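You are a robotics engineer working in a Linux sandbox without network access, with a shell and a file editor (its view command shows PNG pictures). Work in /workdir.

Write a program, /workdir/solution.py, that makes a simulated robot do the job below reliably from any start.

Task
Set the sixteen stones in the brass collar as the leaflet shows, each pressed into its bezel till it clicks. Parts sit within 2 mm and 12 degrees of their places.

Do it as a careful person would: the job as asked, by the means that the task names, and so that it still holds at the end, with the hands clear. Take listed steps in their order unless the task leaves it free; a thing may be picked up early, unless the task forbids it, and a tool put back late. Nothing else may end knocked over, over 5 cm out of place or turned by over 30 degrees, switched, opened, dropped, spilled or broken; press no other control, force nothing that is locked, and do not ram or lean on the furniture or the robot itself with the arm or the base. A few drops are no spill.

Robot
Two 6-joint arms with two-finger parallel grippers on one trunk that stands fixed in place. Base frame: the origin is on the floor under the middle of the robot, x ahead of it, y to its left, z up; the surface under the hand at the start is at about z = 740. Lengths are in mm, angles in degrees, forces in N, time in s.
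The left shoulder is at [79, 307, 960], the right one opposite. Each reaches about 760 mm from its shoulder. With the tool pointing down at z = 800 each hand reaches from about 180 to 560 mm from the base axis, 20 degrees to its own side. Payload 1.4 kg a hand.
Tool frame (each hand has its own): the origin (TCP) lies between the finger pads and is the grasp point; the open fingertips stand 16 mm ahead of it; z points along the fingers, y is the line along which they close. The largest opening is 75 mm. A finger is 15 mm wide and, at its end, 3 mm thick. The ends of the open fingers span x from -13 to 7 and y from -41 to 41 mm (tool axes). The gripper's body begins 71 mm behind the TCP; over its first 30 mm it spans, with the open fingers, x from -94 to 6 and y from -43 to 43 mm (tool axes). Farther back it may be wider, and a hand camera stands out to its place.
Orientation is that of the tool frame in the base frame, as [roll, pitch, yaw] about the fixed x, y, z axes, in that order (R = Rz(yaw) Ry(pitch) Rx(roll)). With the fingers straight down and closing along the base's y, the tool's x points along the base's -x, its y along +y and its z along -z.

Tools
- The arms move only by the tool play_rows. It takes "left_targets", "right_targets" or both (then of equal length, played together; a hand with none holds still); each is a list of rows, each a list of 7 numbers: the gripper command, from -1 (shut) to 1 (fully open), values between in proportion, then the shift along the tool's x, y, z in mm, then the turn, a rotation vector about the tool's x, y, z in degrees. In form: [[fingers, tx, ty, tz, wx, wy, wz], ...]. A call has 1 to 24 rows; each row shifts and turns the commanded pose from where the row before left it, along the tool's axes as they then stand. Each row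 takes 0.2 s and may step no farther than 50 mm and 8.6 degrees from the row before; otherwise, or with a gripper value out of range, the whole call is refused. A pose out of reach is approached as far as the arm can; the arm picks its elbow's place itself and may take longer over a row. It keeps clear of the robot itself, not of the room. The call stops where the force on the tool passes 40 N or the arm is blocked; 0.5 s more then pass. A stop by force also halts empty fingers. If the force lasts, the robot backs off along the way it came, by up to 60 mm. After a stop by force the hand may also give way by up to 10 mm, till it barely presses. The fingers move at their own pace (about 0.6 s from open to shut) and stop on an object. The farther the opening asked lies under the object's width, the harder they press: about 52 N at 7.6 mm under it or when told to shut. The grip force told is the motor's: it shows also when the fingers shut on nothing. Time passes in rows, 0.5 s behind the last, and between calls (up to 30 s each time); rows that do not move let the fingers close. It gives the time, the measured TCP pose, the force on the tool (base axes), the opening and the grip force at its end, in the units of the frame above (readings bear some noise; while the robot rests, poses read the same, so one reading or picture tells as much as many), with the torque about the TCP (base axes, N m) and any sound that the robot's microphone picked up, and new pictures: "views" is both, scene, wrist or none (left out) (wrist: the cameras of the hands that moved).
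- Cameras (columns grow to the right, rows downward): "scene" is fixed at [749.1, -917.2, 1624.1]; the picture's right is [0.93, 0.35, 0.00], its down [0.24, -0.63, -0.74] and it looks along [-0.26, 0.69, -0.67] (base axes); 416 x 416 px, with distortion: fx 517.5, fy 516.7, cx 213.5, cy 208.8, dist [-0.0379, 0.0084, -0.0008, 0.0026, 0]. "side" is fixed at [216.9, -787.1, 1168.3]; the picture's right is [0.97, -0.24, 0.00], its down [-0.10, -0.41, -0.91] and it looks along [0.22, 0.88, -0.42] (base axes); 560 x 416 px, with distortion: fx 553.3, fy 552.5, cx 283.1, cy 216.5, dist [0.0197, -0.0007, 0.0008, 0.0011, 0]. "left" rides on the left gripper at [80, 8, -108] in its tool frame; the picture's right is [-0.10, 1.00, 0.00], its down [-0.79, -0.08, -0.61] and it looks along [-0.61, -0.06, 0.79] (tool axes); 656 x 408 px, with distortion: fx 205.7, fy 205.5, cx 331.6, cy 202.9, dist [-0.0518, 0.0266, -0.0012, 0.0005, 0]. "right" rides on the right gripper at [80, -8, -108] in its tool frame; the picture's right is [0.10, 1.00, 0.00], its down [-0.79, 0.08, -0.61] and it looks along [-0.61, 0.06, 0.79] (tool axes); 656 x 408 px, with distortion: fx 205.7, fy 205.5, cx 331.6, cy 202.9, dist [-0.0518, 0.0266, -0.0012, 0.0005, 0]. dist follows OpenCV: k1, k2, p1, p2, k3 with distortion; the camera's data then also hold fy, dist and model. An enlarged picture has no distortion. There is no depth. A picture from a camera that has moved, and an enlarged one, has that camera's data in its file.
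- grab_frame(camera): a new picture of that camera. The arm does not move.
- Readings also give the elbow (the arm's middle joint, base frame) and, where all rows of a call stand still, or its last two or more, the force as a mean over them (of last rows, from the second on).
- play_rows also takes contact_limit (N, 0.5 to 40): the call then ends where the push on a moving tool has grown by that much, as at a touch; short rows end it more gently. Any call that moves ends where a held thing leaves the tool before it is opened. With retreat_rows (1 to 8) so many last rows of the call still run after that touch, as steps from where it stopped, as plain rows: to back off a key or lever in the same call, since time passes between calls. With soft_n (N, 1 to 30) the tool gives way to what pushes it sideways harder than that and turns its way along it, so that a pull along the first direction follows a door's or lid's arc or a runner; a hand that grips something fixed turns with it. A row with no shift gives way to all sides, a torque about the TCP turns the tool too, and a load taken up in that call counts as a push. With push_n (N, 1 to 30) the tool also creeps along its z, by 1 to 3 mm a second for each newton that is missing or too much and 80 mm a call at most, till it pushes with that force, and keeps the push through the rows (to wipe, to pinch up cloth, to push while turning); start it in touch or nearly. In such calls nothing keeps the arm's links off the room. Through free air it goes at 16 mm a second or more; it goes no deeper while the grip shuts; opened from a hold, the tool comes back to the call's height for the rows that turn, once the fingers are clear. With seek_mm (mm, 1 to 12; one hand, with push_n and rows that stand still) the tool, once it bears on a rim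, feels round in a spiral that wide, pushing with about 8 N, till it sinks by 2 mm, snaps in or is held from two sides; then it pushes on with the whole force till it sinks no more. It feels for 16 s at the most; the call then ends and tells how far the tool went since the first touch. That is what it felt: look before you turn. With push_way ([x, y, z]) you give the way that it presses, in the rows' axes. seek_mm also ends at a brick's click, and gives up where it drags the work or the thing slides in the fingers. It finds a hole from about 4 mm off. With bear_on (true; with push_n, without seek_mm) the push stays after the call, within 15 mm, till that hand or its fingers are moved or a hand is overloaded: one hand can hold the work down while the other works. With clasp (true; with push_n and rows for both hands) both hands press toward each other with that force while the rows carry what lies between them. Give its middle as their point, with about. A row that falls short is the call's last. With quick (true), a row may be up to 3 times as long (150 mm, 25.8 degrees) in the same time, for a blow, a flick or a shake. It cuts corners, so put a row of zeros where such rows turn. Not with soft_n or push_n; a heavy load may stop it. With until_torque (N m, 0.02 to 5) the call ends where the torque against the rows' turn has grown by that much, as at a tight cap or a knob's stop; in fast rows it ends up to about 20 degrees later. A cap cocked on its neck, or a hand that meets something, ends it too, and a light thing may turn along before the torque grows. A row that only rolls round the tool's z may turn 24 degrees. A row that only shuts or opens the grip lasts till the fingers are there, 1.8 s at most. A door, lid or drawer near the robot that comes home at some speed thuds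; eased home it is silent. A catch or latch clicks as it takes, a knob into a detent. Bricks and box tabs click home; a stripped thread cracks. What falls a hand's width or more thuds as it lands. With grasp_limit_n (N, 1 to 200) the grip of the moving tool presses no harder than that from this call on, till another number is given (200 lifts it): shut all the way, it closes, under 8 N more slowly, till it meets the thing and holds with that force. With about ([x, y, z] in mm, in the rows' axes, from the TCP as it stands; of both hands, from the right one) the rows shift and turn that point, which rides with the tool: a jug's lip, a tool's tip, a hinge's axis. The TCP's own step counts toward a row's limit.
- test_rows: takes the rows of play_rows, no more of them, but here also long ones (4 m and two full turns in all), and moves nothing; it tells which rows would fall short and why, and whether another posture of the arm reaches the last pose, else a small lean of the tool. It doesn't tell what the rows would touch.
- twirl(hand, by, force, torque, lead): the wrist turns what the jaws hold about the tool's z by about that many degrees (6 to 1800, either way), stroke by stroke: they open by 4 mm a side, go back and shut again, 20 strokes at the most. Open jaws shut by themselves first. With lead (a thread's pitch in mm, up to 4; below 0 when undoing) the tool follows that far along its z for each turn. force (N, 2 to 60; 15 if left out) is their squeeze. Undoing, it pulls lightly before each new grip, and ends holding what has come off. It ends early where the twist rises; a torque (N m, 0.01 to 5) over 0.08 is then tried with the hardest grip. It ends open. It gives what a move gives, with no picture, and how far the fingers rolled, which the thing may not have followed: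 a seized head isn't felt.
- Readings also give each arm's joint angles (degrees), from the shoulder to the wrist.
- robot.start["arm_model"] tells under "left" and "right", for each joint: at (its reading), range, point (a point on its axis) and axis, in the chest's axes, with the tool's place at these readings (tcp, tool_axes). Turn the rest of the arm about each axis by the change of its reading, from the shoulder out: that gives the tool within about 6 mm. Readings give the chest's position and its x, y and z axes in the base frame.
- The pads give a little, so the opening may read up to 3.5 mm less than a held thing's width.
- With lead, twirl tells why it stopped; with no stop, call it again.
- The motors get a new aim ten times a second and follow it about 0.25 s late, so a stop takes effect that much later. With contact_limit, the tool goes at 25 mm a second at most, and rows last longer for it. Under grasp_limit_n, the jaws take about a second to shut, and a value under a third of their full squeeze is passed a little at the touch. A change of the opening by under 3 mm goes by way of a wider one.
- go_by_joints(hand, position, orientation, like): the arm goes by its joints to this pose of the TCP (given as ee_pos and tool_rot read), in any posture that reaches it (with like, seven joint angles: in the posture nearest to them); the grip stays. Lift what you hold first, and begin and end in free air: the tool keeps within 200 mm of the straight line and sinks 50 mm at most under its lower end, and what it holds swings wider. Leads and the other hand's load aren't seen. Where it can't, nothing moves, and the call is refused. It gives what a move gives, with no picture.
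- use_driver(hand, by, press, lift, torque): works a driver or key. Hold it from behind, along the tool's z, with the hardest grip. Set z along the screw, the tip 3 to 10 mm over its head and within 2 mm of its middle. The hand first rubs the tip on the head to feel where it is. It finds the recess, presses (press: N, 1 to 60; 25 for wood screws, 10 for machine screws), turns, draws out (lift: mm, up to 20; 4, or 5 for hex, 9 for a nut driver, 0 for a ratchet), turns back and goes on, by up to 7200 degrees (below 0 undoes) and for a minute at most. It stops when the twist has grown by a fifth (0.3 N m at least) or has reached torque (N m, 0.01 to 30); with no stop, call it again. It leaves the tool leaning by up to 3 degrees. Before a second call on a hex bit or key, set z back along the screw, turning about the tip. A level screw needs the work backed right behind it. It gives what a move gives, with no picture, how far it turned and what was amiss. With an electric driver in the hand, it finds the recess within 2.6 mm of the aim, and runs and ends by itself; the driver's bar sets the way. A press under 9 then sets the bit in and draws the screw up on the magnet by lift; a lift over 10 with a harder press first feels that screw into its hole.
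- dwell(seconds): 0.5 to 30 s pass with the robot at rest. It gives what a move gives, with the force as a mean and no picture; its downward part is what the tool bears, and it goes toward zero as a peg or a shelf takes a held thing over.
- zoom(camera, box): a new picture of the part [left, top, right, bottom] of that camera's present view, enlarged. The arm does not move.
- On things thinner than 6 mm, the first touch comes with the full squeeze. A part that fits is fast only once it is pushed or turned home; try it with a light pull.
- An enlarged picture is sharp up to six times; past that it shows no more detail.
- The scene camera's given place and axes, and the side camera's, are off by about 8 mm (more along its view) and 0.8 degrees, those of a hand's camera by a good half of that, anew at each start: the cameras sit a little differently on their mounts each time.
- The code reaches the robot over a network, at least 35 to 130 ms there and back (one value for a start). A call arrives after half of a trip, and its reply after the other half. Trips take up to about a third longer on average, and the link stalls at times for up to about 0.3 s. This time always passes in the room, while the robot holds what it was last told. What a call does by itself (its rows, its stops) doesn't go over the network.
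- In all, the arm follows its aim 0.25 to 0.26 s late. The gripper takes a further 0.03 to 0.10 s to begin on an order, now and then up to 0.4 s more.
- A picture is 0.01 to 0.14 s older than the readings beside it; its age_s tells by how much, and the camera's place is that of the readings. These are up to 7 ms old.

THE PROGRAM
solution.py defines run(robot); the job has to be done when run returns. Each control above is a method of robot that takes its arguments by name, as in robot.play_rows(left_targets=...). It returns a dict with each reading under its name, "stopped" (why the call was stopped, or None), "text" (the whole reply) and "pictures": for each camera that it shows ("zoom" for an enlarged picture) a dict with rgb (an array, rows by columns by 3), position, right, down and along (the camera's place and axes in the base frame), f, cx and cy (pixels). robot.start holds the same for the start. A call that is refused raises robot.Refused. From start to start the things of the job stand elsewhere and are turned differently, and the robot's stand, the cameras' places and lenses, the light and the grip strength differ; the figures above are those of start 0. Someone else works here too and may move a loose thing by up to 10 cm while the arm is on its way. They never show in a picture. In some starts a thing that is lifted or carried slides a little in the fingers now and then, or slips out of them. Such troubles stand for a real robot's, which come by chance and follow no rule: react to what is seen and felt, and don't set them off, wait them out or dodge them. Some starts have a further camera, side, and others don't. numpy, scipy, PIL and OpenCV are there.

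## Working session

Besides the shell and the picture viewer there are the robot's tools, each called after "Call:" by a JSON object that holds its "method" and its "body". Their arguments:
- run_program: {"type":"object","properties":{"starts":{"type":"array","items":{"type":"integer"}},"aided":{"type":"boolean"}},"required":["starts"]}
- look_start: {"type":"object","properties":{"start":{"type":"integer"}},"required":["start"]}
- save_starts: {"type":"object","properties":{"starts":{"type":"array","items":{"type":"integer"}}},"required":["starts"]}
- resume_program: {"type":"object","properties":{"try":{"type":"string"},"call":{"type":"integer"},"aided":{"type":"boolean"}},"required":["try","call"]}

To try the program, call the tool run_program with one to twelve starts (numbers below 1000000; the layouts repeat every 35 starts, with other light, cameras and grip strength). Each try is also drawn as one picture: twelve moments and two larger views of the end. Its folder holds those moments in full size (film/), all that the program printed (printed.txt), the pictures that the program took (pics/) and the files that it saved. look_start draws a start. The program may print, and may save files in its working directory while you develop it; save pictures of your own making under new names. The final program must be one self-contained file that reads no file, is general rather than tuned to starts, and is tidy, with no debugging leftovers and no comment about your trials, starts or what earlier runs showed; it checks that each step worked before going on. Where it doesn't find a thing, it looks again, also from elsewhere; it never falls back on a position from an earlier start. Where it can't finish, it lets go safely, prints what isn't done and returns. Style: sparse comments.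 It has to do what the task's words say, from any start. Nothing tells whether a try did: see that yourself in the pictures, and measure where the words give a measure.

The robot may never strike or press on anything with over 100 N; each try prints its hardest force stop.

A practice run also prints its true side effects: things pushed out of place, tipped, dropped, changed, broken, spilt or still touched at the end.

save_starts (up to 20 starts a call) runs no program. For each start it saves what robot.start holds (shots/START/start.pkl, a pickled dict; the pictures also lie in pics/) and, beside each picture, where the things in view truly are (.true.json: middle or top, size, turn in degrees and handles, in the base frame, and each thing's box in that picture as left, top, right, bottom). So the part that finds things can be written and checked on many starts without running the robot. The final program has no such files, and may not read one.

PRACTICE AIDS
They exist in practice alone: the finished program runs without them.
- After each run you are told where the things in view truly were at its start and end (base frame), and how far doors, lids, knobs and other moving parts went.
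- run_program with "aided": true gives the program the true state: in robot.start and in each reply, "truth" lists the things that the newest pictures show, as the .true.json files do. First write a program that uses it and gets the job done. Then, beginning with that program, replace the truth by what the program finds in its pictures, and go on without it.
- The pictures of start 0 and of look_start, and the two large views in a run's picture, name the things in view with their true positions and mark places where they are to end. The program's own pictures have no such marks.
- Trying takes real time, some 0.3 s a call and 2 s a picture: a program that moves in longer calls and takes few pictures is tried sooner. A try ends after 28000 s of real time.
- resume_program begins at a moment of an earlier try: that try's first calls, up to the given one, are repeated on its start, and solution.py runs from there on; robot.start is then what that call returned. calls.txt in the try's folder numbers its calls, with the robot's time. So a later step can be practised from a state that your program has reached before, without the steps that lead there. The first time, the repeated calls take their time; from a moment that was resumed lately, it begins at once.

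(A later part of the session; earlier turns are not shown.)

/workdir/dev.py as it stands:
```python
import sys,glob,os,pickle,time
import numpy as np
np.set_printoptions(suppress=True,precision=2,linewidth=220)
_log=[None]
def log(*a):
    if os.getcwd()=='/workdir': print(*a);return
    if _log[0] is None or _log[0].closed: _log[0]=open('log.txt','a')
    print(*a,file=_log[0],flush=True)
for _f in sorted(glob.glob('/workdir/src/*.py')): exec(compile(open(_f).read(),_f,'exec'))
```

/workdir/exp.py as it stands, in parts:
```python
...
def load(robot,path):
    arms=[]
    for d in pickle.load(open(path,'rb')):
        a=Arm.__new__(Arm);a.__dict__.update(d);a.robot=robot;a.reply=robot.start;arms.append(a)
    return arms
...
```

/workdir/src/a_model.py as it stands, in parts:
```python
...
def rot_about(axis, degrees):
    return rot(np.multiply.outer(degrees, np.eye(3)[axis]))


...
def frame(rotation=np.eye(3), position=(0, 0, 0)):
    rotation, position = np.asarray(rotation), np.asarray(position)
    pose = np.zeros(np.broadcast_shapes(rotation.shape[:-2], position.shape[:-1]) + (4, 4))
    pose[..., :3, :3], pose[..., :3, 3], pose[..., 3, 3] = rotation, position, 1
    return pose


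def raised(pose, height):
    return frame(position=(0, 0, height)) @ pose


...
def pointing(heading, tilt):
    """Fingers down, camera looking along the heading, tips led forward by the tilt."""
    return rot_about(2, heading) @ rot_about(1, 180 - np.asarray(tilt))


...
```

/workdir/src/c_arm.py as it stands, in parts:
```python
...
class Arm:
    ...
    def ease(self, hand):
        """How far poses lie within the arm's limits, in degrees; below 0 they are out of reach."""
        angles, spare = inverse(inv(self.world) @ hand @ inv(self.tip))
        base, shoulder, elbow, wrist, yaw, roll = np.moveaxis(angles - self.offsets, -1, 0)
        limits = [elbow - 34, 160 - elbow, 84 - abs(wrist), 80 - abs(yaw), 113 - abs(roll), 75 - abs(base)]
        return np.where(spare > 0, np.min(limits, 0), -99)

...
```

View /workdir/tmp/a.png

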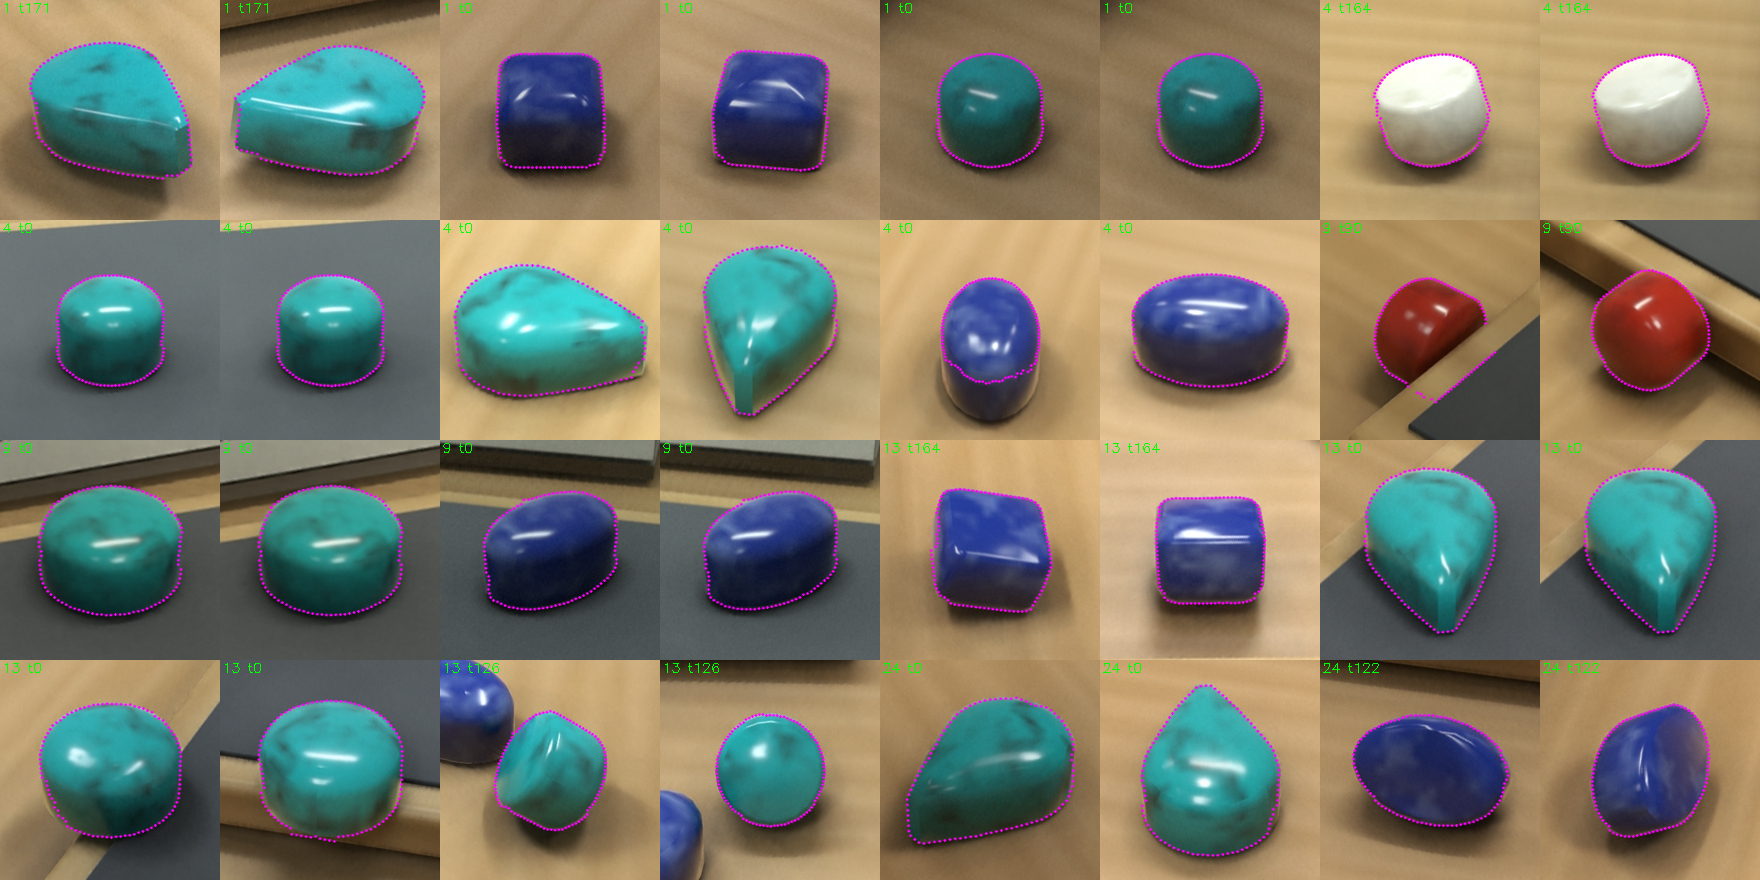

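```bash
cd /workdir; ls runs; ls runs/020*; for d in runs/019* runs/020*; do echo == $d; cat $d/solution.py 2>/dev/null | head -70; cat $d/log.txt | cut -c1-200 | head -50; done
```

```text
002_start1
004_start17
005_start0
006_start24
007_start8
008_start0
008_start24
008_start5
009_start4
009_start5
010_start5
011_start0
012_start0
013_start0
014_start0
015_start0
016_start0
017_start0
018_start0
019_start1
019_start13
019_start24
019_start26
019_start29
019_start4
019_start8
019_start9
020_start1
020_start13
020_start24
020_start26
020_start29
020_start4
020_start8
020_start9
021_start4
022_start1
022_start13
022_start24
022_start26
022_start29
022_start8
022_start9
runs/020_start1:
calls.txt
film
film.png
log.txt
pics
printed.txt
solution.py

runs/020_start13:
calls.txt
film
film.png
log.txt
pics
printed.txt
solution.py

runs/020_start24:
calls.txt
film
film.png
log.txt
pics
printed.txt
solution.py

runs/020_start26:
calls.txt
film
film.png
log.txt
pics
printed.txt
solution.py

runs/020_start29:
calls.txt
film
film.png
log.txt
pics
printed.txt
solution.py

runs/020_start4:
calls.txt
film
film.png
log.txt
pics
printed.txt
solution.py

runs/020_start8:
calls.txt
film
film.png
log.txt
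pics
printed.txt
solution.py

runs/020_start9:
calls.txt
film
film.png
log.txt
pics
printed.txt
solution.py
== runs/019_start1
import sys; sys.path.insert(0,'/workdir')
from exp import *
def framed(eyes,target,spots,width):
    local=apply(inv(eyes),np.vstack([target,spots]));flat=local[...,:2]/np.maximum(local[...,2:],1)
    half=width/2/local[:,:1,2:]*[1,.62]
    inside=(abs(flat[:,1:]-flat[:,:1])<half*.92).all(-1)&(abs(flat[:,1:])<[1.45,.9]).all(-1)
    free=(flat[:,1:,1]<-.18)|(abs(flat[:,1:,0])>.25+flat[:,1:,1])
    steep=unit(eyes[:,None,:3,3]-spots)[...,2]
    return inside&free&(steep>.65),steep
def run(robot):
    out=dict(survey=[],close=[],truth={})
    def note(r):
        for t in r.get('truth',[]): out['truth'][t['name'],tuple(t['centre'])]=t
    note(robot.start)
    arms=[Arm(robot,s,frame(position=[636,50,752])) for s in('left','right')]
    for a in arms: calibrate_tips(a);park(a)
    for a in arms:
        a.collar=arms[0].collar;a.adopt(a.errors);a.gap=0
        calibrate_arm(a);park(a)
    W=arms[0].collar;out['collar']=W;log('t',a.reply['time'])
    S=grid(np.arange(*AREA[:,0],20),np.arange(*AREA[:,1],20),[0])
    S=S[~((S[:,0]>100)&(abs(S[:,1])<220))]
    for a in arms:
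        spots=S[S[:,1]*a.sign>-15];spots=spots[spots[:,0]>a.world[0,3]+130]
        while len(spots):
            first=spots[0];best=(0,)
            near=spots[norm(spots-first,axis=1)<200]
            target=near.mean(0)
            hands=a.viewpoints(target,(230,300,370))
            if len(hands):
                ok,steep=framed(hands@a.eye,target,spots,420)
                score=(ok*steep).sum(1)+30*ok[:,0]-.1*abs(a.joints(hands)-inverse(a.aim)[0]).max(1)
                k=score.argmax()
            if not len(hands) or not ok[k].any(): spots=spots[1:];continue
            a.travel(hands[k],70,rest=2);v=a.look(target,420);v.side=a.side;out['survey'].append(v)
            seen=ok[k];log('scan',a.side,target,seen.sum(),seen[0],len(spots),a.reply['time']);seen[0]=True;spots=spots[~seen]
        if a.side=='left':
            a.travel(frame(pointing(-35,40),[-150,120,110]),70,rest=2);v=a.look([150,0,110],420);cv2.imwrite('leaflet.png',v.rgb[...,::-1])
        for key,t in list(out['truth'].items()):
            if 'stone' not in t['name']: continue
            p=apply(inv(W),np.array(t['centre']))[0]
            if p[1]*a.sign<0: continue
            hands=a.viewpoints(p,(150,190));V=[]
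            if not len(hands): hands=a.viewpoints(p,(230,280))
            rays=unit((hands@a.eye)[:,:3,3]-p);prev=None
            for j in range(2):
                score=-abs(rays[:,2]-.68)*3-.01*abs(a.joints(hands)-inverse(a.aim)[0]).max(1)
                if prev is not None: score-=np.maximum(rays@prev,.5)*3
                k=score.argmax();prev=rays[k]
                a.travel(hands[k],45,rest=2);v=a.look(p,90);v.side=a.side;V.append(v)
            out['close'].append((t,V))
        park(a)
    out['arms']=[{k:v for k,v in a.__dict__.items() if k not in('robot','reply')} for a in arms]
    log('t',a.reply['time'])
    pickle.dump(out,open('set.pkl','wb'))
tips left [-3.85 -3.98  1.55]
tips right None
tips right None
tips right [-6.23  1.4   4.78]
collar 0.7564209699630737 [599.5 124.5 752. ] [0. 0. 0.]
 sight [-32.12  -7.15 111.34  42.57   9.7  -14.31] (np.int64(579), np.float64(0.22565643242988467)) [ 4.36 -1.27 -6.89]
 sight [  2.35  17.75  93.08  74.01 -14.23 -59.06] (np.int64(551), np.float64(0.21698047157869288)) [ 0.79 -4.32  0.66]
 sight [  9.63  63.42  45.89  77.06 -30.53 -70.59] (np.int64(453), np.float64(0.2486348602751918)) [-1.5  -4.01 -4.11]
 sight [ -39.79   62.91   45.99   81.33   40.38 -108.42] (np.int64(526), np.float64(0.2638867239126334)) [-0.48  2.59  0.29]
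 sight [-52.78   2.44 135.09  45.3   42.09 -98.56] (np.int64(453), np.float64(0.2198183856773076)) [-3.44  4.06  0.97]
 sight [-34.9   27.56 113.3   -7.1    9.97 -13.26] (np.int64(449), np.float64(0.24379907658972677)) [ 2.6  -2.56 -1.01]
 sight [  4.82  29.18 102.08   8.62 -30.44  32.01] (np.int64(576), np.float64(0.2549115127292592)) [ 1.88 -1.64  1.98]
 sight [  8.5  -17.59 150.49   9.57 -32.44  35.7 ] (np.int64(528), np.float64(0.24494046065438752)) [-1.14  0.57 -0.9 ]
 sight [  1.89  -1.14 112.32  70.25 -31.89  99.75] (np.int64(485), np.float64(0.2491787518812851)) [2.72 0.1  2.88]
 sight [  6.06  53.93  62.96  72.39 -45.24 108.22] (np.int64(548), np.float64(0.29682572657704526)) [ 3.71 -1.61  0.82]
 sight [-61.1   19.05 107.81  68.74  21.82  51.66] (np.int64(509), np.float64(0.21362241748309965)) [ 0.23 -1.21  0.18]
 sight [-35.6   57.64  54.23  64.49  -1.61  21.48] (np.int64(373), np.float64(0.22860725198215912)) [ 0.56 -1.18 -0.49]
errors [ -0.24   0.24   0.35   2.5    2.26  -0.02 -23.11  35.55  -2.49   0.48   2.27   3.26  -2.64  -0.01   0.08  -0.04] rms [1.34 0.98 1.21 0.25 0.26 0.18] tip [-1.65 -0.54 -1.1 ] t 63.7
collar 0.8066171407699585 [584. 166. 752.] [0. 0. 4.]
 sight [ 32.94  -7.68 111.32  42.95 -10.14  14.92] (np.int64(578), np.float64(0.1878252644440218)) [-4.84 -5.55  4.86]
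 sight [ 51.63  15.76 121.8    6.21 -31.19  33.98] (np.int64(508), np.float64(0.20305322878221674)) [-5.67  2.98 -1.9 ]
 sight [ 55.33  30.72  82.37  54.93 -29.54  65.14] (np.int64(566), np.float64(0.17536802975029514)) [0.17 2.93 1.62]
 sight [ 58.49  59.48  39.53  81.77 -30.67  91.45] (np.int64(543), np.float64(0.17272937257300644)) [0.43 3.53 0.03]
 sight [28.86 60.43 44.41 78.58 28.3  80.16] (np.int64(528), np.float64(0.19209992245689397)) [-1.82  2.74 -2.01]
 sight [ 39.34  55.51  61.98  17.54 -11.18   8.19] (np.int64(574), np.float64(0.212143280428544)) [1.81 0.92 0.29]
 sight [ 57.5   29.15  76.27  46.09  11.67 -26.25] (np.int64(500), np.float64(0.19043670745064006)) [-1.68 -5.28  0.08]
 sight [ 29.56  67.74  41.89  29.71  22.82 -29.19] (np.int64(537), np.float64(0.28516716816171067)) [1.94 1.31 0.28]
 sight [ 65.77  44.93  62.29  78.43 -29.61 -79.54] (np.int64(561), np.float64(0.17276814040511224)) [-0.71  2.35 -0.46]
 sight [ 28.7   22.8  108.93  33.32  41.99 -73.41] (np.int64(509), np.float64(0.2500226824921164)) [-0.8  -1.04  2.16]
 sight [ 45.89  13.06 126.19   2.09  25.24 -32.43] (np.int64(466), np.float64(0.22303368418037745)) [-0.81 -2.54 -0.12]
 sight [ 31.75  59.14  54.67  66.66  44.04 -96.07] (np.int64(505), np.float64(0.2641087291459383)) [0.99 0.64 0.33]
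errors [ 0.22  0.32  0.62 -0.02  0.5   3.22 -4.26 -0.78 -1.49 -3.24  5.48 -1.15 -8.22  0.58 -0.36 -0.11] rms [0.88 0.77 1.89 0.28 0.19 0.2 ] tip [ 0.46 -0.86 -2.62] t 118.1
t 126.8
scan left [-300.47   69.53    0.  ] 182 True 597 130.5
scan left [-353.33  238.57    0.  ] 90 True 415 133.3
scan left [-320.  430.    0.] 41 True 325 137.4
scan left [-55.56  65.8    0.  ] 166 True 284 142.0
scan left [-109.09  204.55    0.  ] 82 True 118 144.6
scan left [ 44. 410.   0.] 33 True 36 148.5
scan left [100.  10.   0.] 3 True 3 151.7
scan right [-300.47 -370.47    0.  ] 185 True 624 210.0
scan right [-297.87 -118.94    0.  ] 182 True 439 213.4
scan right [-310. -210.    0.] 23 True 257 215.6
scan right [ -35.52 -391.72    0.  ] 116 True 234 219.6
scan right [ -27.59 -276.9     0.  ] 67 True 118 222.1
scan right [ -21.74 -103.91    0.  ] 45 True 51 224.7
scan right [ 130.   -396.67    0.  ] 6 True 6 227.6
t 279.7
== runs/019_start13
import sys; sys.path.insert(0,'/workdir')
from exp import *
def framed(eyes,target,spots,width):
    local=apply(inv(eyes),np.vstack([target,spots]));flat=local[...,:2]/np.maximum(local[...,2:],1)
    half=width/2/local[:,:1,2:]*[1,.62]
    inside=(abs(flat[:,1:]-flat[:,:1])<half*.92).all(-1)&(abs(flat[:,1:])<[1.45,.9]).all(-1)
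    free=(flat[:,1:,1]<-.18)|(abs(flat[:,1:,0])>.25+flat[:,1:,1])
    steep=unit(eyes[:,None,:3,3]-spots)[...,2]
    return inside&free&(steep>.65),steep
def run(robot):
    out=dict(survey=[],close=[],truth={})
    def note(r):
        for t in r.get('truth',[]): out['truth'][t['name'],tuple(t['centre'])]=t
    note(robot.start)
    arms=[Arm(robot,s,frame(position=[636,50,752])) for s in('left','right')]
    for a in arms: calibrate_tips(a);park(a)
    for a in arms:
        a.collar=arms[0].collar;a.adopt(a.errors);a.gap=0
        calibrate_arm(a);park(a)
    W=arms[0].collar;out['collar']=W;log('t',a.reply['time'])
    S=grid(np.arange(*AREA[:,0],20),np.arange(*AREA[:,1],20),[0])
    S=S[~((S[:,0]>100)&(abs(S[:,1])<220))]
    for a in arms:
        spots=S[S[:,1]*a.sign>-15];spots=spots[spots[:,0]>a.world[0,3]+130]
        while len(spots):
            first=spots[0];best=(0,)
            near=spots[norm(spots-first,axis=1)<200]
            target=near.mean(0)
            hands=a.viewpoints(target,(230,300,370))
            if len(hands):
                ok,steep=framed(hands@a.eye,target,spots,420)
                score=(ok*steep).sum(1)+30*ok[:,0]-.1*abs(a.joints(hands)-inverse(a.aim)[0]).max(1)
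                k=score.argmax()
            if not len(hands) or not ok[k].any(): spots=spots[1:];continue
            a.travel(hands[k],70,rest=2);v=a.look(target,420);v.side=a.side;out['survey'].append(v)
            seen=ok[k];log('scan',a.side,target,seen.sum(),seen[0],len(spots),a.reply['time']);seen[0]=True;spots=spots[~seen]
        if a.side=='left':
            a.travel(frame(pointing(-35,40),[-150,120,110]),70,rest=2);v=a.look([150,0,110],420);cv2.imwrite('leaflet.png',v.rgb[...,::-1])
        for key,t in list(out['truth'].items()):
            if 'stone' not in t['name']: continue
            p=apply(inv(W),np.array(t['centre']))[0]
            if p[1]*a.sign<0: continue
            hands=a.viewpoints(p,(150,190));V=[]
            if not len(hands): hands=a.viewpoints(p,(230,280))
            rays=unit((hands@a.eye)[:,:3,3]-p);prev=None
            for j in range(2):
                score=-abs(rays[:,2]-.68)*3-.01*abs(a.joints(hands)-inverse(a.aim)[0]).max(1)
                if prev is not None: score-=np.maximum(rays@prev,.5)*3
                k=score.argmax();prev=rays[k]
                a.travel(hands[k],45,rest=2);v=a.look(p,90);v.side=a.side;V.append(v)
            out['close'].append((t,V))
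        park(a)
    out['arms']=[{k:v for k,v in a.__dict__.items() if k not in('robot','reply')} for a in arms]
    log('t',a.reply['time'])
    pickle.dump(out,open('set.pkl','wb'))
tips left [-0.51 -2.12 -0.03]
tips right [-2.18 -1.1  -0.56]
collar 0.6110960245132446 [613. -24. 752.] [0. 0. 0.]
 sight [-31.84  -6.25 110.21  42.55   9.29 -13.83] (np.int64(584), np.float64(0.2280458221857006)) [ 13.44  -8.74 -17.41]
 sight [-12.38  41.98  90.79   7.12 -27.93  31.31] (np.int64(531), np.float64(0.2691637287826485)) [ 3.82 -1.26 -0.86]
 sight [-53.35  30.09 113.26 -10.06  13.62 -14.55] (np.int64(419), np.float64(0.24188766495293915)) [ 1.15  0.95 -2.1 ]
 sight [-28.73 -11.73 150.83   2.01 -29.96  34.47] (np.int64(468), np.float64(0.26793353993314106)) [-2.75  1.32  1.14]
 sight [-59.2   20.98  97.06  66.75  28.62  71.11] (np.int64(540), np.float64(0.285243306064478)) [ 2.95 -1.89  1.52]
 sight [-57.8   60.63  55.02  78.43  25.09  51.92] (np.int64(495), np.float64(0.2872279603335986)) [ 0.1  -2.3  -3.26]
 sight [-18.11  13.92  94.81  72.15 -29.7   96.11] (np.int64(484), np.float64(0.238493739176241)) [0.04 0.01 3.73]
 sight [ -5.24  44.22  51.36  79.78 -44.68  87.65] (np.int64(526), np.float64(0.1834383807020728)) [-0.31 -0.33  2.21]
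 sight [-20.39  60.37  41.48  74.87  -0.1  -26.88] (np.int64(565), np.float64(0.2775894047133515)) [ 1.65  1.22 -0.42]
 sight [-11.66  18.91  92.73  68.96 -14.15 -77.35] (np.int64(502), np.float64(0.2856835486032091)) [ 1.12 -1.67  2.68]
 sight [-68.12  51.13  56.47  73.62  44.5  -96.85] (np.int64(536), np.float64(0.26355246359323425)) [-0.16  0.33 -0.47]
 sight [-62.29  11.27 124.54  39.59  44.96 -88.32] (np.int64(456), np.float64(0.20497287334169836)) [-2.36 -0.92  0.3 ]
errors [ -0.02   0.26   0.01   2.8   -0.19   0.8  -38.62  24.48  -0.01  -0.3   -0.37   1.03  -2.04   0.23   0.2    0.13] rms [1.22 0.76 1.27 0.3  0.31 0.15] tip [-0.43 -0.52 -1.76] t 59.3
collar 0.6451446413993835 [615.5  26.5 752. ] [0. 0. 0.]
 sight [ 32.91  -6.04 109.98  42.91  -9.96  14.83] (np.int64(581), np.float64(0.18416727522094678)) [ 14.85   9.3  -15.73]
 sight [ 55.18   8.46 114.5   24.47  -1.47  -0.45] (np.int64(549), np.float64(0.1662188670137868)) [ 0.22 -6.38 -2.77]
 sight [ 22.3   38.4   93.59   0.78   7.79 -10.25] (np.int64(575), np.float64(0.20415638959876078)) [ 1.85 -1.98 -0.12]
 sight [ 42.37  -6.83 145.24   5.39 -32.32  36.5 ] (np.int64(507), np.float64(0.19766275841486255)) [-2.34 -1.32 -0.3 ]
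 sight [ 54.07  26.15  90.01  34.35 -38.06  48.94] (np.int64(558), np.float64(0.16016456697856168)) [ 1.13  0.83 -2.15]
 sight [ 68.02  53.81  50.88  76.12 -45.38  93.42] (np.int64(535), np.float64(0.19865953406725745)) [ 0.59  0.54 -3.28]
 sight [12.44 19.35 92.75 68.63 13.31 76.04] (np.int64(482), np.float64(0.14713873793819487)) [ 2.43 -0.96  2.21]
 sight [35.69 63.85 37.28 60.71 -1.22  0.01] (np.int64(572), np.float64(0.17876331004344803)) [ 2.19 -0.09 -1.5 ]
 sight [ 56.12  42.96  88.17  53.28 -29.82 -77.46] (np.int64(524), np.float64(0.17147041160435847)) [ 0.29 -1.35 -2.54]
 sight [  31.45   25.5    85.28   70.43   13.34 -104.79] (np.int64(489), np.float64(0.18936571883142939)) [-0.68  1.9   1.97]
 sight [  2.42  47.49  62.08  70.21  43.49 -95.11] (np.int64(558), np.float64(0.24533965421360177)) [1.38 1.2  3.78]
 sight [ 18.57  -0.28 120.58  43.72  42.2  -72.18] (np.int64(488), np.float64(0.18296164145672233)) [-1.35 -1.77  0.96]
errors [ -0.09   0.44   0.6    1.56   1.08   1.45 -40.99 -12.23  -2.21   0.49   2.16   1.8   -2.31   0.48  -0.03  -0.05] rms [0.92 0.99 1.31 0.34 0.34 0.17] tip [ 1.    0.52 -2.24] t 110.3
t 117.6
scan left [-300.47   69.53    0.  ] 171 True 597 122.4
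scan left [-340.    228.42    0.  ] 112 True 426 124.9
scan left [-302.61  412.61    0.  ] 53 True 314 128.4
scan left [-62.15 245.69   0.  ] 161 True 261 131.7
scan left [-53.33 398.33   0.  ] 37 True 100 134.4
scan left [-8.29 28.05  0.  ] 62 True 63 137.6
scan left [ 80. 150.   0.] 1 True 1 139.7
< truncated lines 313-1097 >
...end (1 is at the shoulder); short by 10.0 mm and 0.0 degrees)']
tips none
tips none
== runs/020_start26
import sys; sys.path.insert(0,'/workdir')
from exp import *
def framed(eyes,target,spots,width):
    local=apply(inv(eyes),np.vstack([target,spots]));flat=local[...,:2]/np.maximum(local[...,2:],1)
    half=width/2/local[:,:1,2:]*[1,.62]
    inside=(abs(flat[:,1:]-flat[:,:1])<half*.92).all(-1)&(abs(flat[:,1:])<[1.45,.9]).all(-1)
    free=(flat[:,1:,1]<-.18)|(abs(flat[:,1:,0])>.25+flat[:,1:,1])
    steep=unit(eyes[:,None,:3,3]-spots)[...,2]
    return inside&free&(steep>.65),steep
def run(robot):
    out=dict(survey=[],close=[],truth={})
    def note(r):
        for t in r.get('truth',[]): out['truth'][t['name'],tuple(t['centre'])]=t
    note(robot.start)
    arms=calibrated_arms(robot)
    for a in arms: a.gap=0
    W=arms[0].foot@inv(arms[0].world);out['collar']=W;log('t',a.reply['time'],W[:3,3],(a.foot@inv(a.world))[:3,3])
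    pickle.dump([{k:v for k,v in a.__dict__.items() if k not in('robot','reply')} for a in arms],open('arms.pkl','wb'))
    S=grid(np.arange(*AREA[:,0],20),np.arange(*AREA[:,1],20),[0])
    S=S[~((S[:,0]>100)&(abs(S[:,1])<220))]
    for a in arms:
        spots=S[S[:,1]*a.sign>-15];spots=spots[spots[:,0]>a.world[0,3]+130]
        while len(spots):
            first=spots[0];best=(0,)
            near=spots[norm(spots-first,axis=1)<200]
            target=near.mean(0)
            hands=a.viewpoints(target,(230,300,370))
            if len(hands):
                ok,steep=framed(hands@a.eye,target,spots,420)
                score=(ok*steep).sum(1)+30*ok[:,0]-.1*abs(a.joints(hands)-inverse(a.aim)[0]).max(1)
                k=score.argmax()
            if not len(hands) or not ok[k].any(): spots=spots[1:];continue
            a.travel(hands[k],70,rest=2);v=a.look(target,420);v.side=a.side;out['survey'].append(v)
            seen=ok[k];seen[0]=True;spots=spots[~seen]
        for key,t in list(out['truth'].items()):
            if 'stone' not in t['name']: continue
            p=np.array(t['centre'])-[round((W[0,3]-586)/50)*50+586,W[1,3],752]
            if p[1]*a.sign<0: continue
            hands=a.viewpoints(p,(150,190));V=[]
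            if not len(hands): hands=a.viewpoints(p,(230,280))
            rays=unit((hands@a.eye)[:,:3,3]-p);prev=None
            for j in range(2):
                score=-abs(rays[:,2]-.68)*3-.01*abs(a.joints(hands)-inverse(a.aim)[0]).max(1)
                if prev is not None: score-=np.maximum(rays@prev,.5)*3
                k=score.argmax();prev=rays[k]
                a.travel(hands[k],45,rest=2);v=a.look(p,90);v.side=a.side;V.append(v)
            out['close'].append((t,V))
        park(a)
    out['arms']=[{k:v for k,v in a.__dict__.items() if k not in('robot','reply')} for a in arms]
    log('t',a.reply['time'])
    pickle.dump(out,open('set.pkl','wb'))
collar 0.7747264504432678 [585.5  48.5 752. ] [0. 0. 4.]
tips none
tips none
tips none
tips none
tips none
== runs/020_start29
import sys; sys.path.insert(0,'/workdir')
from exp import *
def framed(eyes,target,spots,width):
    local=apply(inv(eyes),np.vstack([target,spots]));flat=local[...,:2]/np.maximum(local[...,2:],1)
    half=width/2/local[:,:1,2:]*[1,.62]
    inside=(abs(flat[:,1:]-flat[:,:1])<half*.92).all(-1)&(abs(flat[:,1:])<[1.45,.9]).all(-1)
    free=(flat[:,1:,1]<-.18)|(abs(flat[:,1:,0])>.25+flat[:,1:,1])
    steep=unit(eyes[:,None,:3,3]-spots)[...,2]
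    return inside&free&(steep>.65),steep
def run(robot):
    out=dict(survey=[],close=[],truth={})
    def note(r):
        for t in r.get('truth',[]): out['truth'][t['name'],tuple(t['centre'])]=t
    note(robot.start)
    arms=calibrated_arms(robot)
    for a in arms: a.gap=0
    W=arms[0].foot@inv(arms[0].world);out['collar']=W;log('t',a.reply['time'],W[:3,3],(a.foot@inv(a.world))[:3,3])
    pickle.dump([{k:v for k,v in a.__dict__.items() if k not in('robot','reply')} for a in arms],open('arms.pkl','wb'))
    S=grid(np.arange(*AREA[:,0],20),np.arange(*AREA[:,1],20),[0])
    S=S[~((S[:,0]>100)&(abs(S[:,1])<220))]
    for a in arms:
        spots=S[S[:,1]*a.sign>-15];spots=spots[spots[:,0]>a.world[0,3]+130]
        while len(spots):
            first=spots[0];best=(0,)
            near=spots[norm(spots-first,axis=1)<200]
            target=near.mean(0)
            hands=a.viewpoints(target,(230,300,370))
            if len(hands):
                ok,steep=framed(hands@a.eye,target,spots,420)
                score=(ok*steep).sum(1)+30*ok[:,0]-.1*abs(a.joints(hands)-inverse(a.aim)[0]).max(1)
                k=score.argmax()
            if not len(hands) or not ok[k].any(): spots=spots[1:];continue
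            a.travel(hands[k],70,rest=2);v=a.look(target,420);v.side=a.side;out['survey'].append(v)
            seen=ok[k];seen[0]=True;spots=spots[~seen]
        for key,t in list(out['truth'].items()):
            if 'stone' not in t['name']: continue
            p=np.array(t['centre'])-[round((W[0,3]-586)/50)*50+586,W[1,3],752]
            if p[1]*a.sign<0: continue
            hands=a.viewpoints(p,(150,190));V=[]
            if not len(hands): hands=a.viewpoints(p,(230,280))
            rays=unit((hands@a.eye)[:,:3,3]-p);prev=None
            for j in range(2):
                score=-abs(rays[:,2]-.68)*3-.01*abs(a.joints(hands)-inverse(a.aim)[0]).max(1)
                if prev is not None: score-=np.maximum(rays@prev,.5)*3
                k=score.argmax();prev=rays[k]
                a.travel(hands[k],45,rest=2);v=a.look(p,90);v.side=a.side;V.append(v)
            out['close'].append((t,V))
        park(a)
    out['arms']=[{k:v for k,v in a.__dict__.items() if k not in('robot','reply')} for a in arms]
    log('t',a.reply['time'])
    pickle.dump(out,open('set.pkl','wb'))
collar 0.6839987635612488 [627.5  24.5 752. ] [0. 0. 0.]
tips none
tips none
tips none
tips none
tips none
== runs/020_start4
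import sys; sys.path.insert(0,'/workdir')
from exp import *
def framed(eyes,target,spots,width):
    local=apply(inv(eyes),np.vstack([target,spots]));flat=local[...,:2]/np.maximum(local[...,2:],1)
    half=width/2/local[:,:1,2:]*[1,.62]
    inside=(abs(flat[:,1:]-flat[:,:1])<half*.92).all(-1)&(abs(flat[:,1:])<[1.45,.9]).all(-1)
    free=(flat[:,1:,1]<-.18)|(abs(flat[:,1:,0])>.25+flat[:,1:,1])
    steep=unit(eyes[:,None,:3,3]-spots)[...,2]
    return inside&free&(steep>.65),steep
def run(robot):
    out=dict(survey=[],close=[],truth={})
    def note(r):
        for t in r.get('truth',[]): out['truth'][t['name'],tuple(t['centre'])]=t
    note(robot.start)
    arms=calibrated_arms(robot)
    for a in arms: a.gap=0
    W=arms[0].foot@inv(arms[0].world);out['collar']=W;log('t',a.reply['time'],W[:3,3],(a.foot@inv(a.world))[:3,3])
    pickle.dump([{k:v for k,v in a.__dict__.items() if k not in('robot','reply')} for a in arms],open('arms.pkl','wb'))
    S=grid(np.arange(*AREA[:,0],20),np.arange(*AREA[:,1],20),[0])
    S=S[~((S[:,0]>100)&(abs(S[:,1])<220))]
    for a in arms:
        spots=S[S[:,1]*a.sign>-15];spots=spots[spots[:,0]>a.world[0,3]+130]
        while len(spots):
            first=spots[0];best=(0,)
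            near=spots[norm(spots-first,axis=1)<200]
            target=near.mean(0)
            hands=a.viewpoints(target,(230,300,370))
            if len(hands):
                ok,steep=framed(hands@a.eye,target,spots,420)
                score=(ok*steep).sum(1)+30*ok[:,0]-.1*abs(a.joints(hands)-inverse(a.aim)[0]).max(1)
                k=score.argmax()
            if not len(hands) or not ok[k].any(): spots=spots[1:];continue
            a.travel(hands[k],70,rest=2);v=a.look(target,420);v.side=a.side;out['survey'].append(v)
            seen=ok[k];seen[0]=True;spots=spots[~seen]
        for key,t in list(out['truth'].items()):
            if 'stone' not in t['name']: continue
            p=np.array(t['centre'])-[round((W[0,3]-586)/50)*50+586,W[1,3],752]
            if p[1]*a.sign<0: continue
            hands=a.viewpoints(p,(150,190));V=[]
            if not len(hands): hands=a.viewpoints(p,(230,280))
            rays=unit((hands@a.eye)[:,:3,3]-p);prev=None
            for j in range(2):
                score=-abs(rays[:,2]-.68)*3-.01*abs(a.joints(hands)-inverse(a.aim)[0]).max(1)
                if prev is not None: score-=np.maximum(rays@prev,.5)*3
                k=score.argmax();prev=rays[k]
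                a.travel(hands[k],45,rest=2);v=a.look(p,90);v.side=a.side;V.append(v)
            out['close'].append((t,V))
        park(a)
    out['arms']=[{k:v for k,v in a.__dict__.items() if k not in('robot','reply')} for a in arms]
    log('t',a.reply['time'])
    pickle.dump(out,open('set.pkl','wb'))
collar 0.804108738899231 [707.  35. 752.] [0. 0. 0.]
tips none
tips none
tips none
  stop left None ['left hand out of reach, approached as far as the arm can: row 6 (row 6: joint 4 at its end (1 is at the shoulder); short by 24.0 mm and 0.0 degrees)']
tips none
tips none
== runs/020_start8
import sys; sys.path.insert(0,'/workdir')
from exp import *
def framed(eyes,target,spots,width):
    local=apply(inv(eyes),np.vstack([target,spots]));flat=local[...,:2]/np.maximum(local[...,2:],1)
    half=width/2/local[:,:1,2:]*[1,.62]
    inside=(abs(flat[:,1:]-flat[:,:1])<half*.92).all(-1)&(abs(flat[:,1:])<[1.45,.9]).all(-1)
    free=(flat[:,1:,1]<-.18)|(abs(flat[:,1:,0])>.25+flat[:,1:,1])
    steep=unit(eyes[:,None,:3,3]-spots)[...,2]
    return inside&free&(steep>.65),steep
def run(robot):
    out=dict(survey=[],close=[],truth={})
    def note(r):
        for t in r.get('truth',[]): out['truth'][t['name'],tuple(t['centre'])]=t
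    note(robot.start)
    arms=calibrated_arms(robot)
    for a in arms: a.gap=0
    W=arms[0].foot@inv(arms[0].world);out['collar']=W;log('t',a.reply['time'],W[:3,3],(a.foot@inv(a.world))[:3,3])
    pickle.dump([{k:v for k,v in a.__dict__.items() if k not in('robot','reply')} for a in arms],open('arms.pkl','wb'))
    S=grid(np.arange(*AREA[:,0],20),np.arange(*AREA[:,1],20),[0])
    S=S[~((S[:,0]>100)&(abs(S[:,1])<220))]
    for a in arms:
        spots=S[S[:,1]*a.sign>-15];spots=spots[spots[:,0]>a.world[0,3]+130]
        while len(spots):
            first=spots[0];best=(0,)
            near=spots[norm(spots-first,axis=1)<200]
            target=near.mean(0)
            hands=a.viewpoints(target,(230,300,370))
            if len(hands):
                ok,steep=framed(hands@a.eye,target,spots,420)
                score=(ok*steep).sum(1)+30*ok[:,0]-.1*abs(a.joints(hands)-inverse(a.aim)[0]).max(1)
                k=score.argmax()
            if not len(hands) or not ok[k].any(): spots=spots[1:];continue
            a.travel(hands[k],70,rest=2);v=a.look(target,420);v.side=a.side;out['survey'].append(v)
            seen=ok[k];seen[0]=True;spots=spots[~seen]
        for key,t in list(out['truth'].items()):
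            if 'stone' not in t['name']: continue
            p=np.array(t['centre'])-[round((W[0,3]-586)/50)*50+586,W[1,3],752]
            if p[1]*a.sign<0: continue
            hands=a.viewpoints(p,(150,190));V=[]
            if not len(hands): hands=a.viewpoints(p,(230,280))
            rays=unit((hands@a.eye)[:,:3,3]-p);prev=None
            for j in range(2):
                score=-abs(rays[:,2]-.68)*3-.01*abs(a.joints(hands)-inverse(a.aim)[0]).max(1)
                if prev is not None: score-=np.maximum(rays@prev,.5)*3
                k=score.argmax();prev=rays[k]
                a.travel(hands[k],45,rest=2);v=a.look(p,90);v.side=a.side;V.append(v)
            out['close'].append((t,V))
        park(a)
    out['arms']=[{k:v for k,v in a.__dict__.items() if k not in('robot','reply')} for a in arms]
    log('t',a.reply['time'])
    pickle.dump(out,open('set.pkl','wb'))
collar 0.689053475856781 [564.5  99.5 752. ] [ 0.  0. -4.]
tips none
tips none
tips none
tips none
tips none
== runs/020_start9
import sys; sys.path.insert(0,'/workdir')
from exp import *
def framed(eyes,target,spots,width):
    local=apply(inv(eyes),np.vstack([target,spots]));flat=local[...,:2]/np.maximum(local[...,2:],1)
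    half=width/2/local[:,:1,2:]*[1,.62]
    inside=(abs(flat[:,1:]-flat[:,:1])<half*.92).all(-1)&(abs(flat[:,1:])<[1.45,.9]).all(-1)
    free=(flat[:,1:,1]<-.18)|(abs(flat[:,1:,0])>.25+flat[:,1:,1])
    steep=unit(eyes[:,None,:3,3]-spots)[...,2]
    return inside&free&(steep>.65),steep
def run(robot):
    out=dict(survey=[],close=[],truth={})
    def note(r):
        for t in r.get('truth',[]): out['truth'][t['name'],tuple(t['centre'])]=t
    note(robot.start)
    arms=calibrated_arms(robot)
    for a in arms: a.gap=0
    W=arms[0].foot@inv(arms[0].world);out['collar']=W;log('t',a.reply['time'],W[:3,3],(a.foot@inv(a.world))[:3,3])
    pickle.dump([{k:v for k,v in a.__dict__.items() if k not in('robot','reply')} for a in arms],open('arms.pkl','wb'))
    S=grid(np.arange(*AREA[:,0],20),np.arange(*AREA[:,1],20),[0])
    S=S[~((S[:,0]>100)&(abs(S[:,1])<220))]
    for a in arms:
        spots=S[S[:,1]*a.sign>-15];spots=spots[spots[:,0]>a.world[0,3]+130]
        while len(spots):
            first=spots[0];best=(0,)
            near=spots[norm(spots-first,axis=1)<200]
            target=near.mean(0)
            hands=a.viewpoints(target,(230,300,370))
            if len(hands):
                ok,steep=framed(hands@a.eye,target,spots,420)
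                score=(ok*steep).sum(1)+30*ok[:,0]-.1*abs(a.joints(hands)-inverse(a.aim)[0]).max(1)
                k=score.argmax()
            if not len(hands) or not ok[k].any(): spots=spots[1:];continue
            a.travel(hands[k],70,rest=2);v=a.look(target,420);v.side=a.side;out['survey'].append(v)
            seen=ok[k];seen[0]=True;spots=spots[~seen]
        for key,t in list(out['truth'].items()):
            if 'stone' not in t['name']: continue
            p=np.array(t['centre'])-[round((W[0,3]-586)/50)*50+586,W[1,3],752]
            if p[1]*a.sign<0: continue
            hands=a.viewpoints(p,(150,190));V=[]
            if not len(hands): hands=a.viewpoints(p,(230,280))
            rays=unit((hands@a.eye)[:,:3,3]-p);prev=None
            for j in range(2):
                score=-abs(rays[:,2]-.68)*3-.01*abs(a.joints(hands)-inverse(a.aim)[0]).max(1)
                if prev is not None: score-=np.maximum(rays@prev,.5)*3
                k=score.argmax();prev=rays[k]
                a.travel(hands[k],45,rest=2);v=a.look(p,90);v.side=a.side;V.append(v)
            out['close'].append((t,V))
        park(a)
    out['arms']=[{k:v for k,v in a.__dict__.items() if k not in('robot','reply')} for a in arms]
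    log('t',a.reply['time'])
    pickle.dump(out,open('set.pkl','wb'))
collar 0.8058884143829346 [699.5 -56.5 752. ] [0. 0. 4.]
tips none
  stop left None ['left hand out of reach, approached as far as the arm can: row 3 (row 3: joint 4 at its end (1 is at the shoulder); short by 13.0 mm and 0.0 degrees)']
tips none
tips none
  stop left None ['left hand out of reach, approached as far as the arm can: row 6 (row 6: joint 4 at its end (1 is at the shoulder); short by 11.0 mm and 0.0 degrees)']
tips none
tips none
```

```bash
cd /workdir; head -c 2600 runs/018_start0/solution.py; echo; tail -n 14 runs/018_start0/log.txt | cut -c1-170
```

```text
import sys; sys.path.insert(0,'/workdir')
from exp import *
def pnp(a,target,w=260):
    v=a.look(target,w);b=v.pose;m=align_to_collar(v,5);fix=v.pose@inv(b);return v,fix
def run(robot):
    L,R=load(robot,'/workdir/data/arms0.pkl');a=L;O=np.array([586.4,5,752]);rng=np.random.default_rng(0);V=[]
    st=frame(position=np.array([445,162,758])-O);mid=np.array([-110,105,0.])
    for head,tilt,h in((-25,-10,70),(-100,-10,60),(30,-10,60)):
        a.gap=75;g=frame(pointing(head,tilt),mid+[-25,0,h]);log(a.ease(g));a.travel(g,rest=3);v,fix=pnp(a,mid,300);V.append(v)
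        p,e=track_stone(v,'small',st,FLAT,(4,2.5,1.5,.8));show(v,CUPS+[apply(p,BODY['small'])],f'top{head}');log('top',v.quality,p[:3,3],e,unit(p[:3,3]-v.pose[:3,3]))
    st=p
    for head,tilt in((-45,15),(-45,38)):
        a.gap=31;g=grasp_pose(st,head,tilt,2,0);a.travel(raised(g,7),settle=.8);q=a.joints(g);S=np.array([0,1,.62,.5,0,0])
        a.play([q+S*s for s in(-.3,-.1,.1,.3,.5,.7)]);v,fix=pnp(a,st[:3,3]+[30,-40,0],220);V.append(v)
        p,e=track_stone(v,'small',st,FLAT,(4,2.5,1.5,.8));show(v,CUPS+[apply(p,BODY['small'])],f'low{tilt}');log('low',v.quality,p[:3,3],e,unit(p[:3,3]-v.pose[:3,3]),'hand',(fix@a.hand())[:3,3],'model',a.hand()[:3,3],F(a))
        a.move(raised(g,30))
    pickle.dump(V,open('/workdir/data/low.pkl','wb'))
    a.gap=0;g=frame(pointing(-32,28),[-80,150,0]);a.travel(raised(g,7),settle=.8);q=a.joints(g);J=jac(q);log('J',J[[0,1,2],:4])
    for S in([1,.62,0],[1,.62,.5],[1,.62,1],[1,.62,2]):
        S=np.r_[0,S,0,0]
        for s in(.6,4):
            a.play([q+S*s*k for k in(.25,.5,.75,1)]);log(S,s,state(a)[0],F(a),a.reply['left_moment'],a.hand()[:3,3]-g[:3,3])
        a.play([q+S*s for s in(2,1,0)]);a.move(raised(g,7),settle=.8)
    base=frame(pointing(-25,28),[-70,20,30]);a.travel(base,settle=.8)
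    for name in('cart.5','wrist','dither','pulse','slow'):
        res=[];dips=[]
        for k in range(8):
            goal=base[:3,3]+np.r_[rng.normal(size=2)*1.5,0];t0=a.reply['time'];z=[]
            for i in range(13):
                e=goal-a.hand()[:3,3];z.append(e[2])
                if norm(e[:2])<.5 and abs(e[2])<2 or i==12: break
                dz=np.sign(e[2])*max(abs(e[2])-1,0)*.6;q=inverse(a.aim)[0];J=(rot_about(2,0)@a.world[:3,:3]@jac(q)[:3])*np.radians(1000)
                if name=='cart.5': a.play([a.joints(frame(position=np.r_[e[:2]*.5,dz])@cmd(a))])
                if name=='wrist':
                    d=np.zeros(6);d[[1,3,4]]=np.linalg.solve(J[:,[1,3,4]],np.r_[e[:2]*.7,dz]);a.play([q+d])
                if name=='dither':
                    q=a.joints(fr
 [ 0.   -0.45 -0.28 -0.09]]
[0.   1.   0.62 0.   0.   0.  ] 0.6 [-0.03  0.76  0.49 -0.47 -0.04  0.02] [3.4, -1.1, 2.3] [0.09, 0.11, 0.03] [-0.52  0.48  1.18]
[0.   1.   0.62 0.   0.   0.  ] 4 [ 0.25  3.95  2.16  0.3  -0.1   0.19] [1.3, -0.1, 13.2] [0.06, 0.21, -0.05] [-1.77 -1.37 -1.54]
[0.   1.   0.62 0.5  0.   0.  ] 0.6 [ 0.08  0.71  0.33  0.53  0.11 -0.06] [0.8, 0.2, 4.3] [0.02, 0.04, 0.01] [ 0.75 -1.17  0.96]
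[0.   1.   0.62 0.5  0.   0.  ] 4 [-0.11  3.83  2.2   2.57  0.31  0.01] [-5.1, 0.8, 11.7] [0.08, 0.06, 0.02] [-0.15 -0.05 -1.8 ]
[0.   1.   0.62 1.   0.   0.  ] 0.6 [-0.01  0.81  0.41  0.28 -0.07 -0.03] [0.9, -0.6, 1.9] [0.05, 0.09, 0.01] [-0.27  0.38  1.35]
[0.   1.   0.62 1.   0.   0.  ] 4 [ 0.12  3.91  2.21  4.09  0.23 -0.12] [-3.8, 1.4, 11.1] [-0.01, 0.03, -0.05] [-2.25 -0.92 -1.8 ]
[0.   1.   0.62 2.   0.   0.  ] 0.6 [-0.16  0.9   0.09  1.17  0.09 -0.06] [1.0, -0.2, 4.9] [0.08, 0.1, 0.01] [-0.67  1.31  0.94]
[0.   1.   0.62 2.   0.   0.  ] 4 [ 0.03  3.77  2.54  7.19  0.12 -0.06] [1.9, -0.1, 11.5] [0.0, 0.05, 0.04] [-3.9   0.66 -2.43]
cart.5 [1, 5, 8, 9, 4, 10, 4, 3] [-1.5 -0.9  2.8  1.   1.4  2.5  1.3  1.4]
wrist [9, 2, 4, 3, 11, 6, 5, 6] [1.8 0.2 2.3 0.9 0.6 1.4 0.5 1.1]
dither [1, 8, 2, 11, 2, 5, 12, 3] [0.7 1.7 1.2 2.4 2.6 1.7 2.  2.4]
pulse [3, 1, 12, 12, 1, 3, 5, 12] [ 1.5 -0.6 -0.1  0.1  0.1 -0.4 -0.5 -1.4]
slow [1, 6, 6, 7, 7, 8, 5, 3] [-0.6  0.3 -0.9  3.5 -0.   0.   4.5  0.8]
```

```bash
cd /workdir; cat > tmp/t12.py <<'E'
import sys; sys.path.insert(0,'/workdir')
from exp import *
class R: start={}
L,Rr=load(R,'/workdir/data/arms0.pkl')
T=np.arange(-50,61,2.)
for r in (220,260,300,340,380,420,460,500,560,620,660,690,710,730):
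    o=[]
    for dh in (0,30,60,90):
        p=L.world[:3,3]+rot_about(2,-30)@[r,0,0];p[2]=-12
        H=frame(pointing(np.full(len(T),dh-30.),T),p);ok=(L.ease(H)>2)&(L.ease(raised(H,25))>1)
        o.append((int(T[ok].min()),int(T[ok].max())) if ok.any() else None)
    print(r,o)
E
python tmp/t12.py; grep -n "heard" -r runs/01[2-7]*/log.txt | head -3 | cut -c1-250
```

```text
220 [(-50, 20), (-50, 22), (-50, 60), (-50, 40)]
260 [(-44, 30), (-48, 34), (-50, 60), (-50, 42)]
300 [(-36, 38), (-40, 46), (-50, 60), (-50, 46)]
340 [(-28, 50), (-32, 60), (-46, 60), (-50, 48)]
380 [(-20, 60), (-24, 60), (-38, 60), (-50, 50)]
420 [(-12, 60), (-14, 60), (-28, 60), (-50, 52)]
460 [(-2, 60), (-4, 60), (-14, 60), (-50, 54)]
500 [(8, 60), (6, 60), (2, 60), (-26, 46)]
560 [(20, 60), (22, 60), (30, 60), None]
620 [(34, 60), (38, 60), None, None]
660 [(44, 60), (50, 60), None, None]
690 [(52, 60), (60, 60), None, None]
710 [(58, 60), None, None, None]
730 [None, None, None, None]
runs/016_start0/log.txt:36:press 2 [ 0.61 -0.3  -0.24] [-4.0, 2.1, 4.8] ['heard: snap']
runs/016_start0/log.txt:80:press 5 [  7.75  -5.46 -14.99] [-5.2, 1.2, 5.6] ['heard: snap']
```

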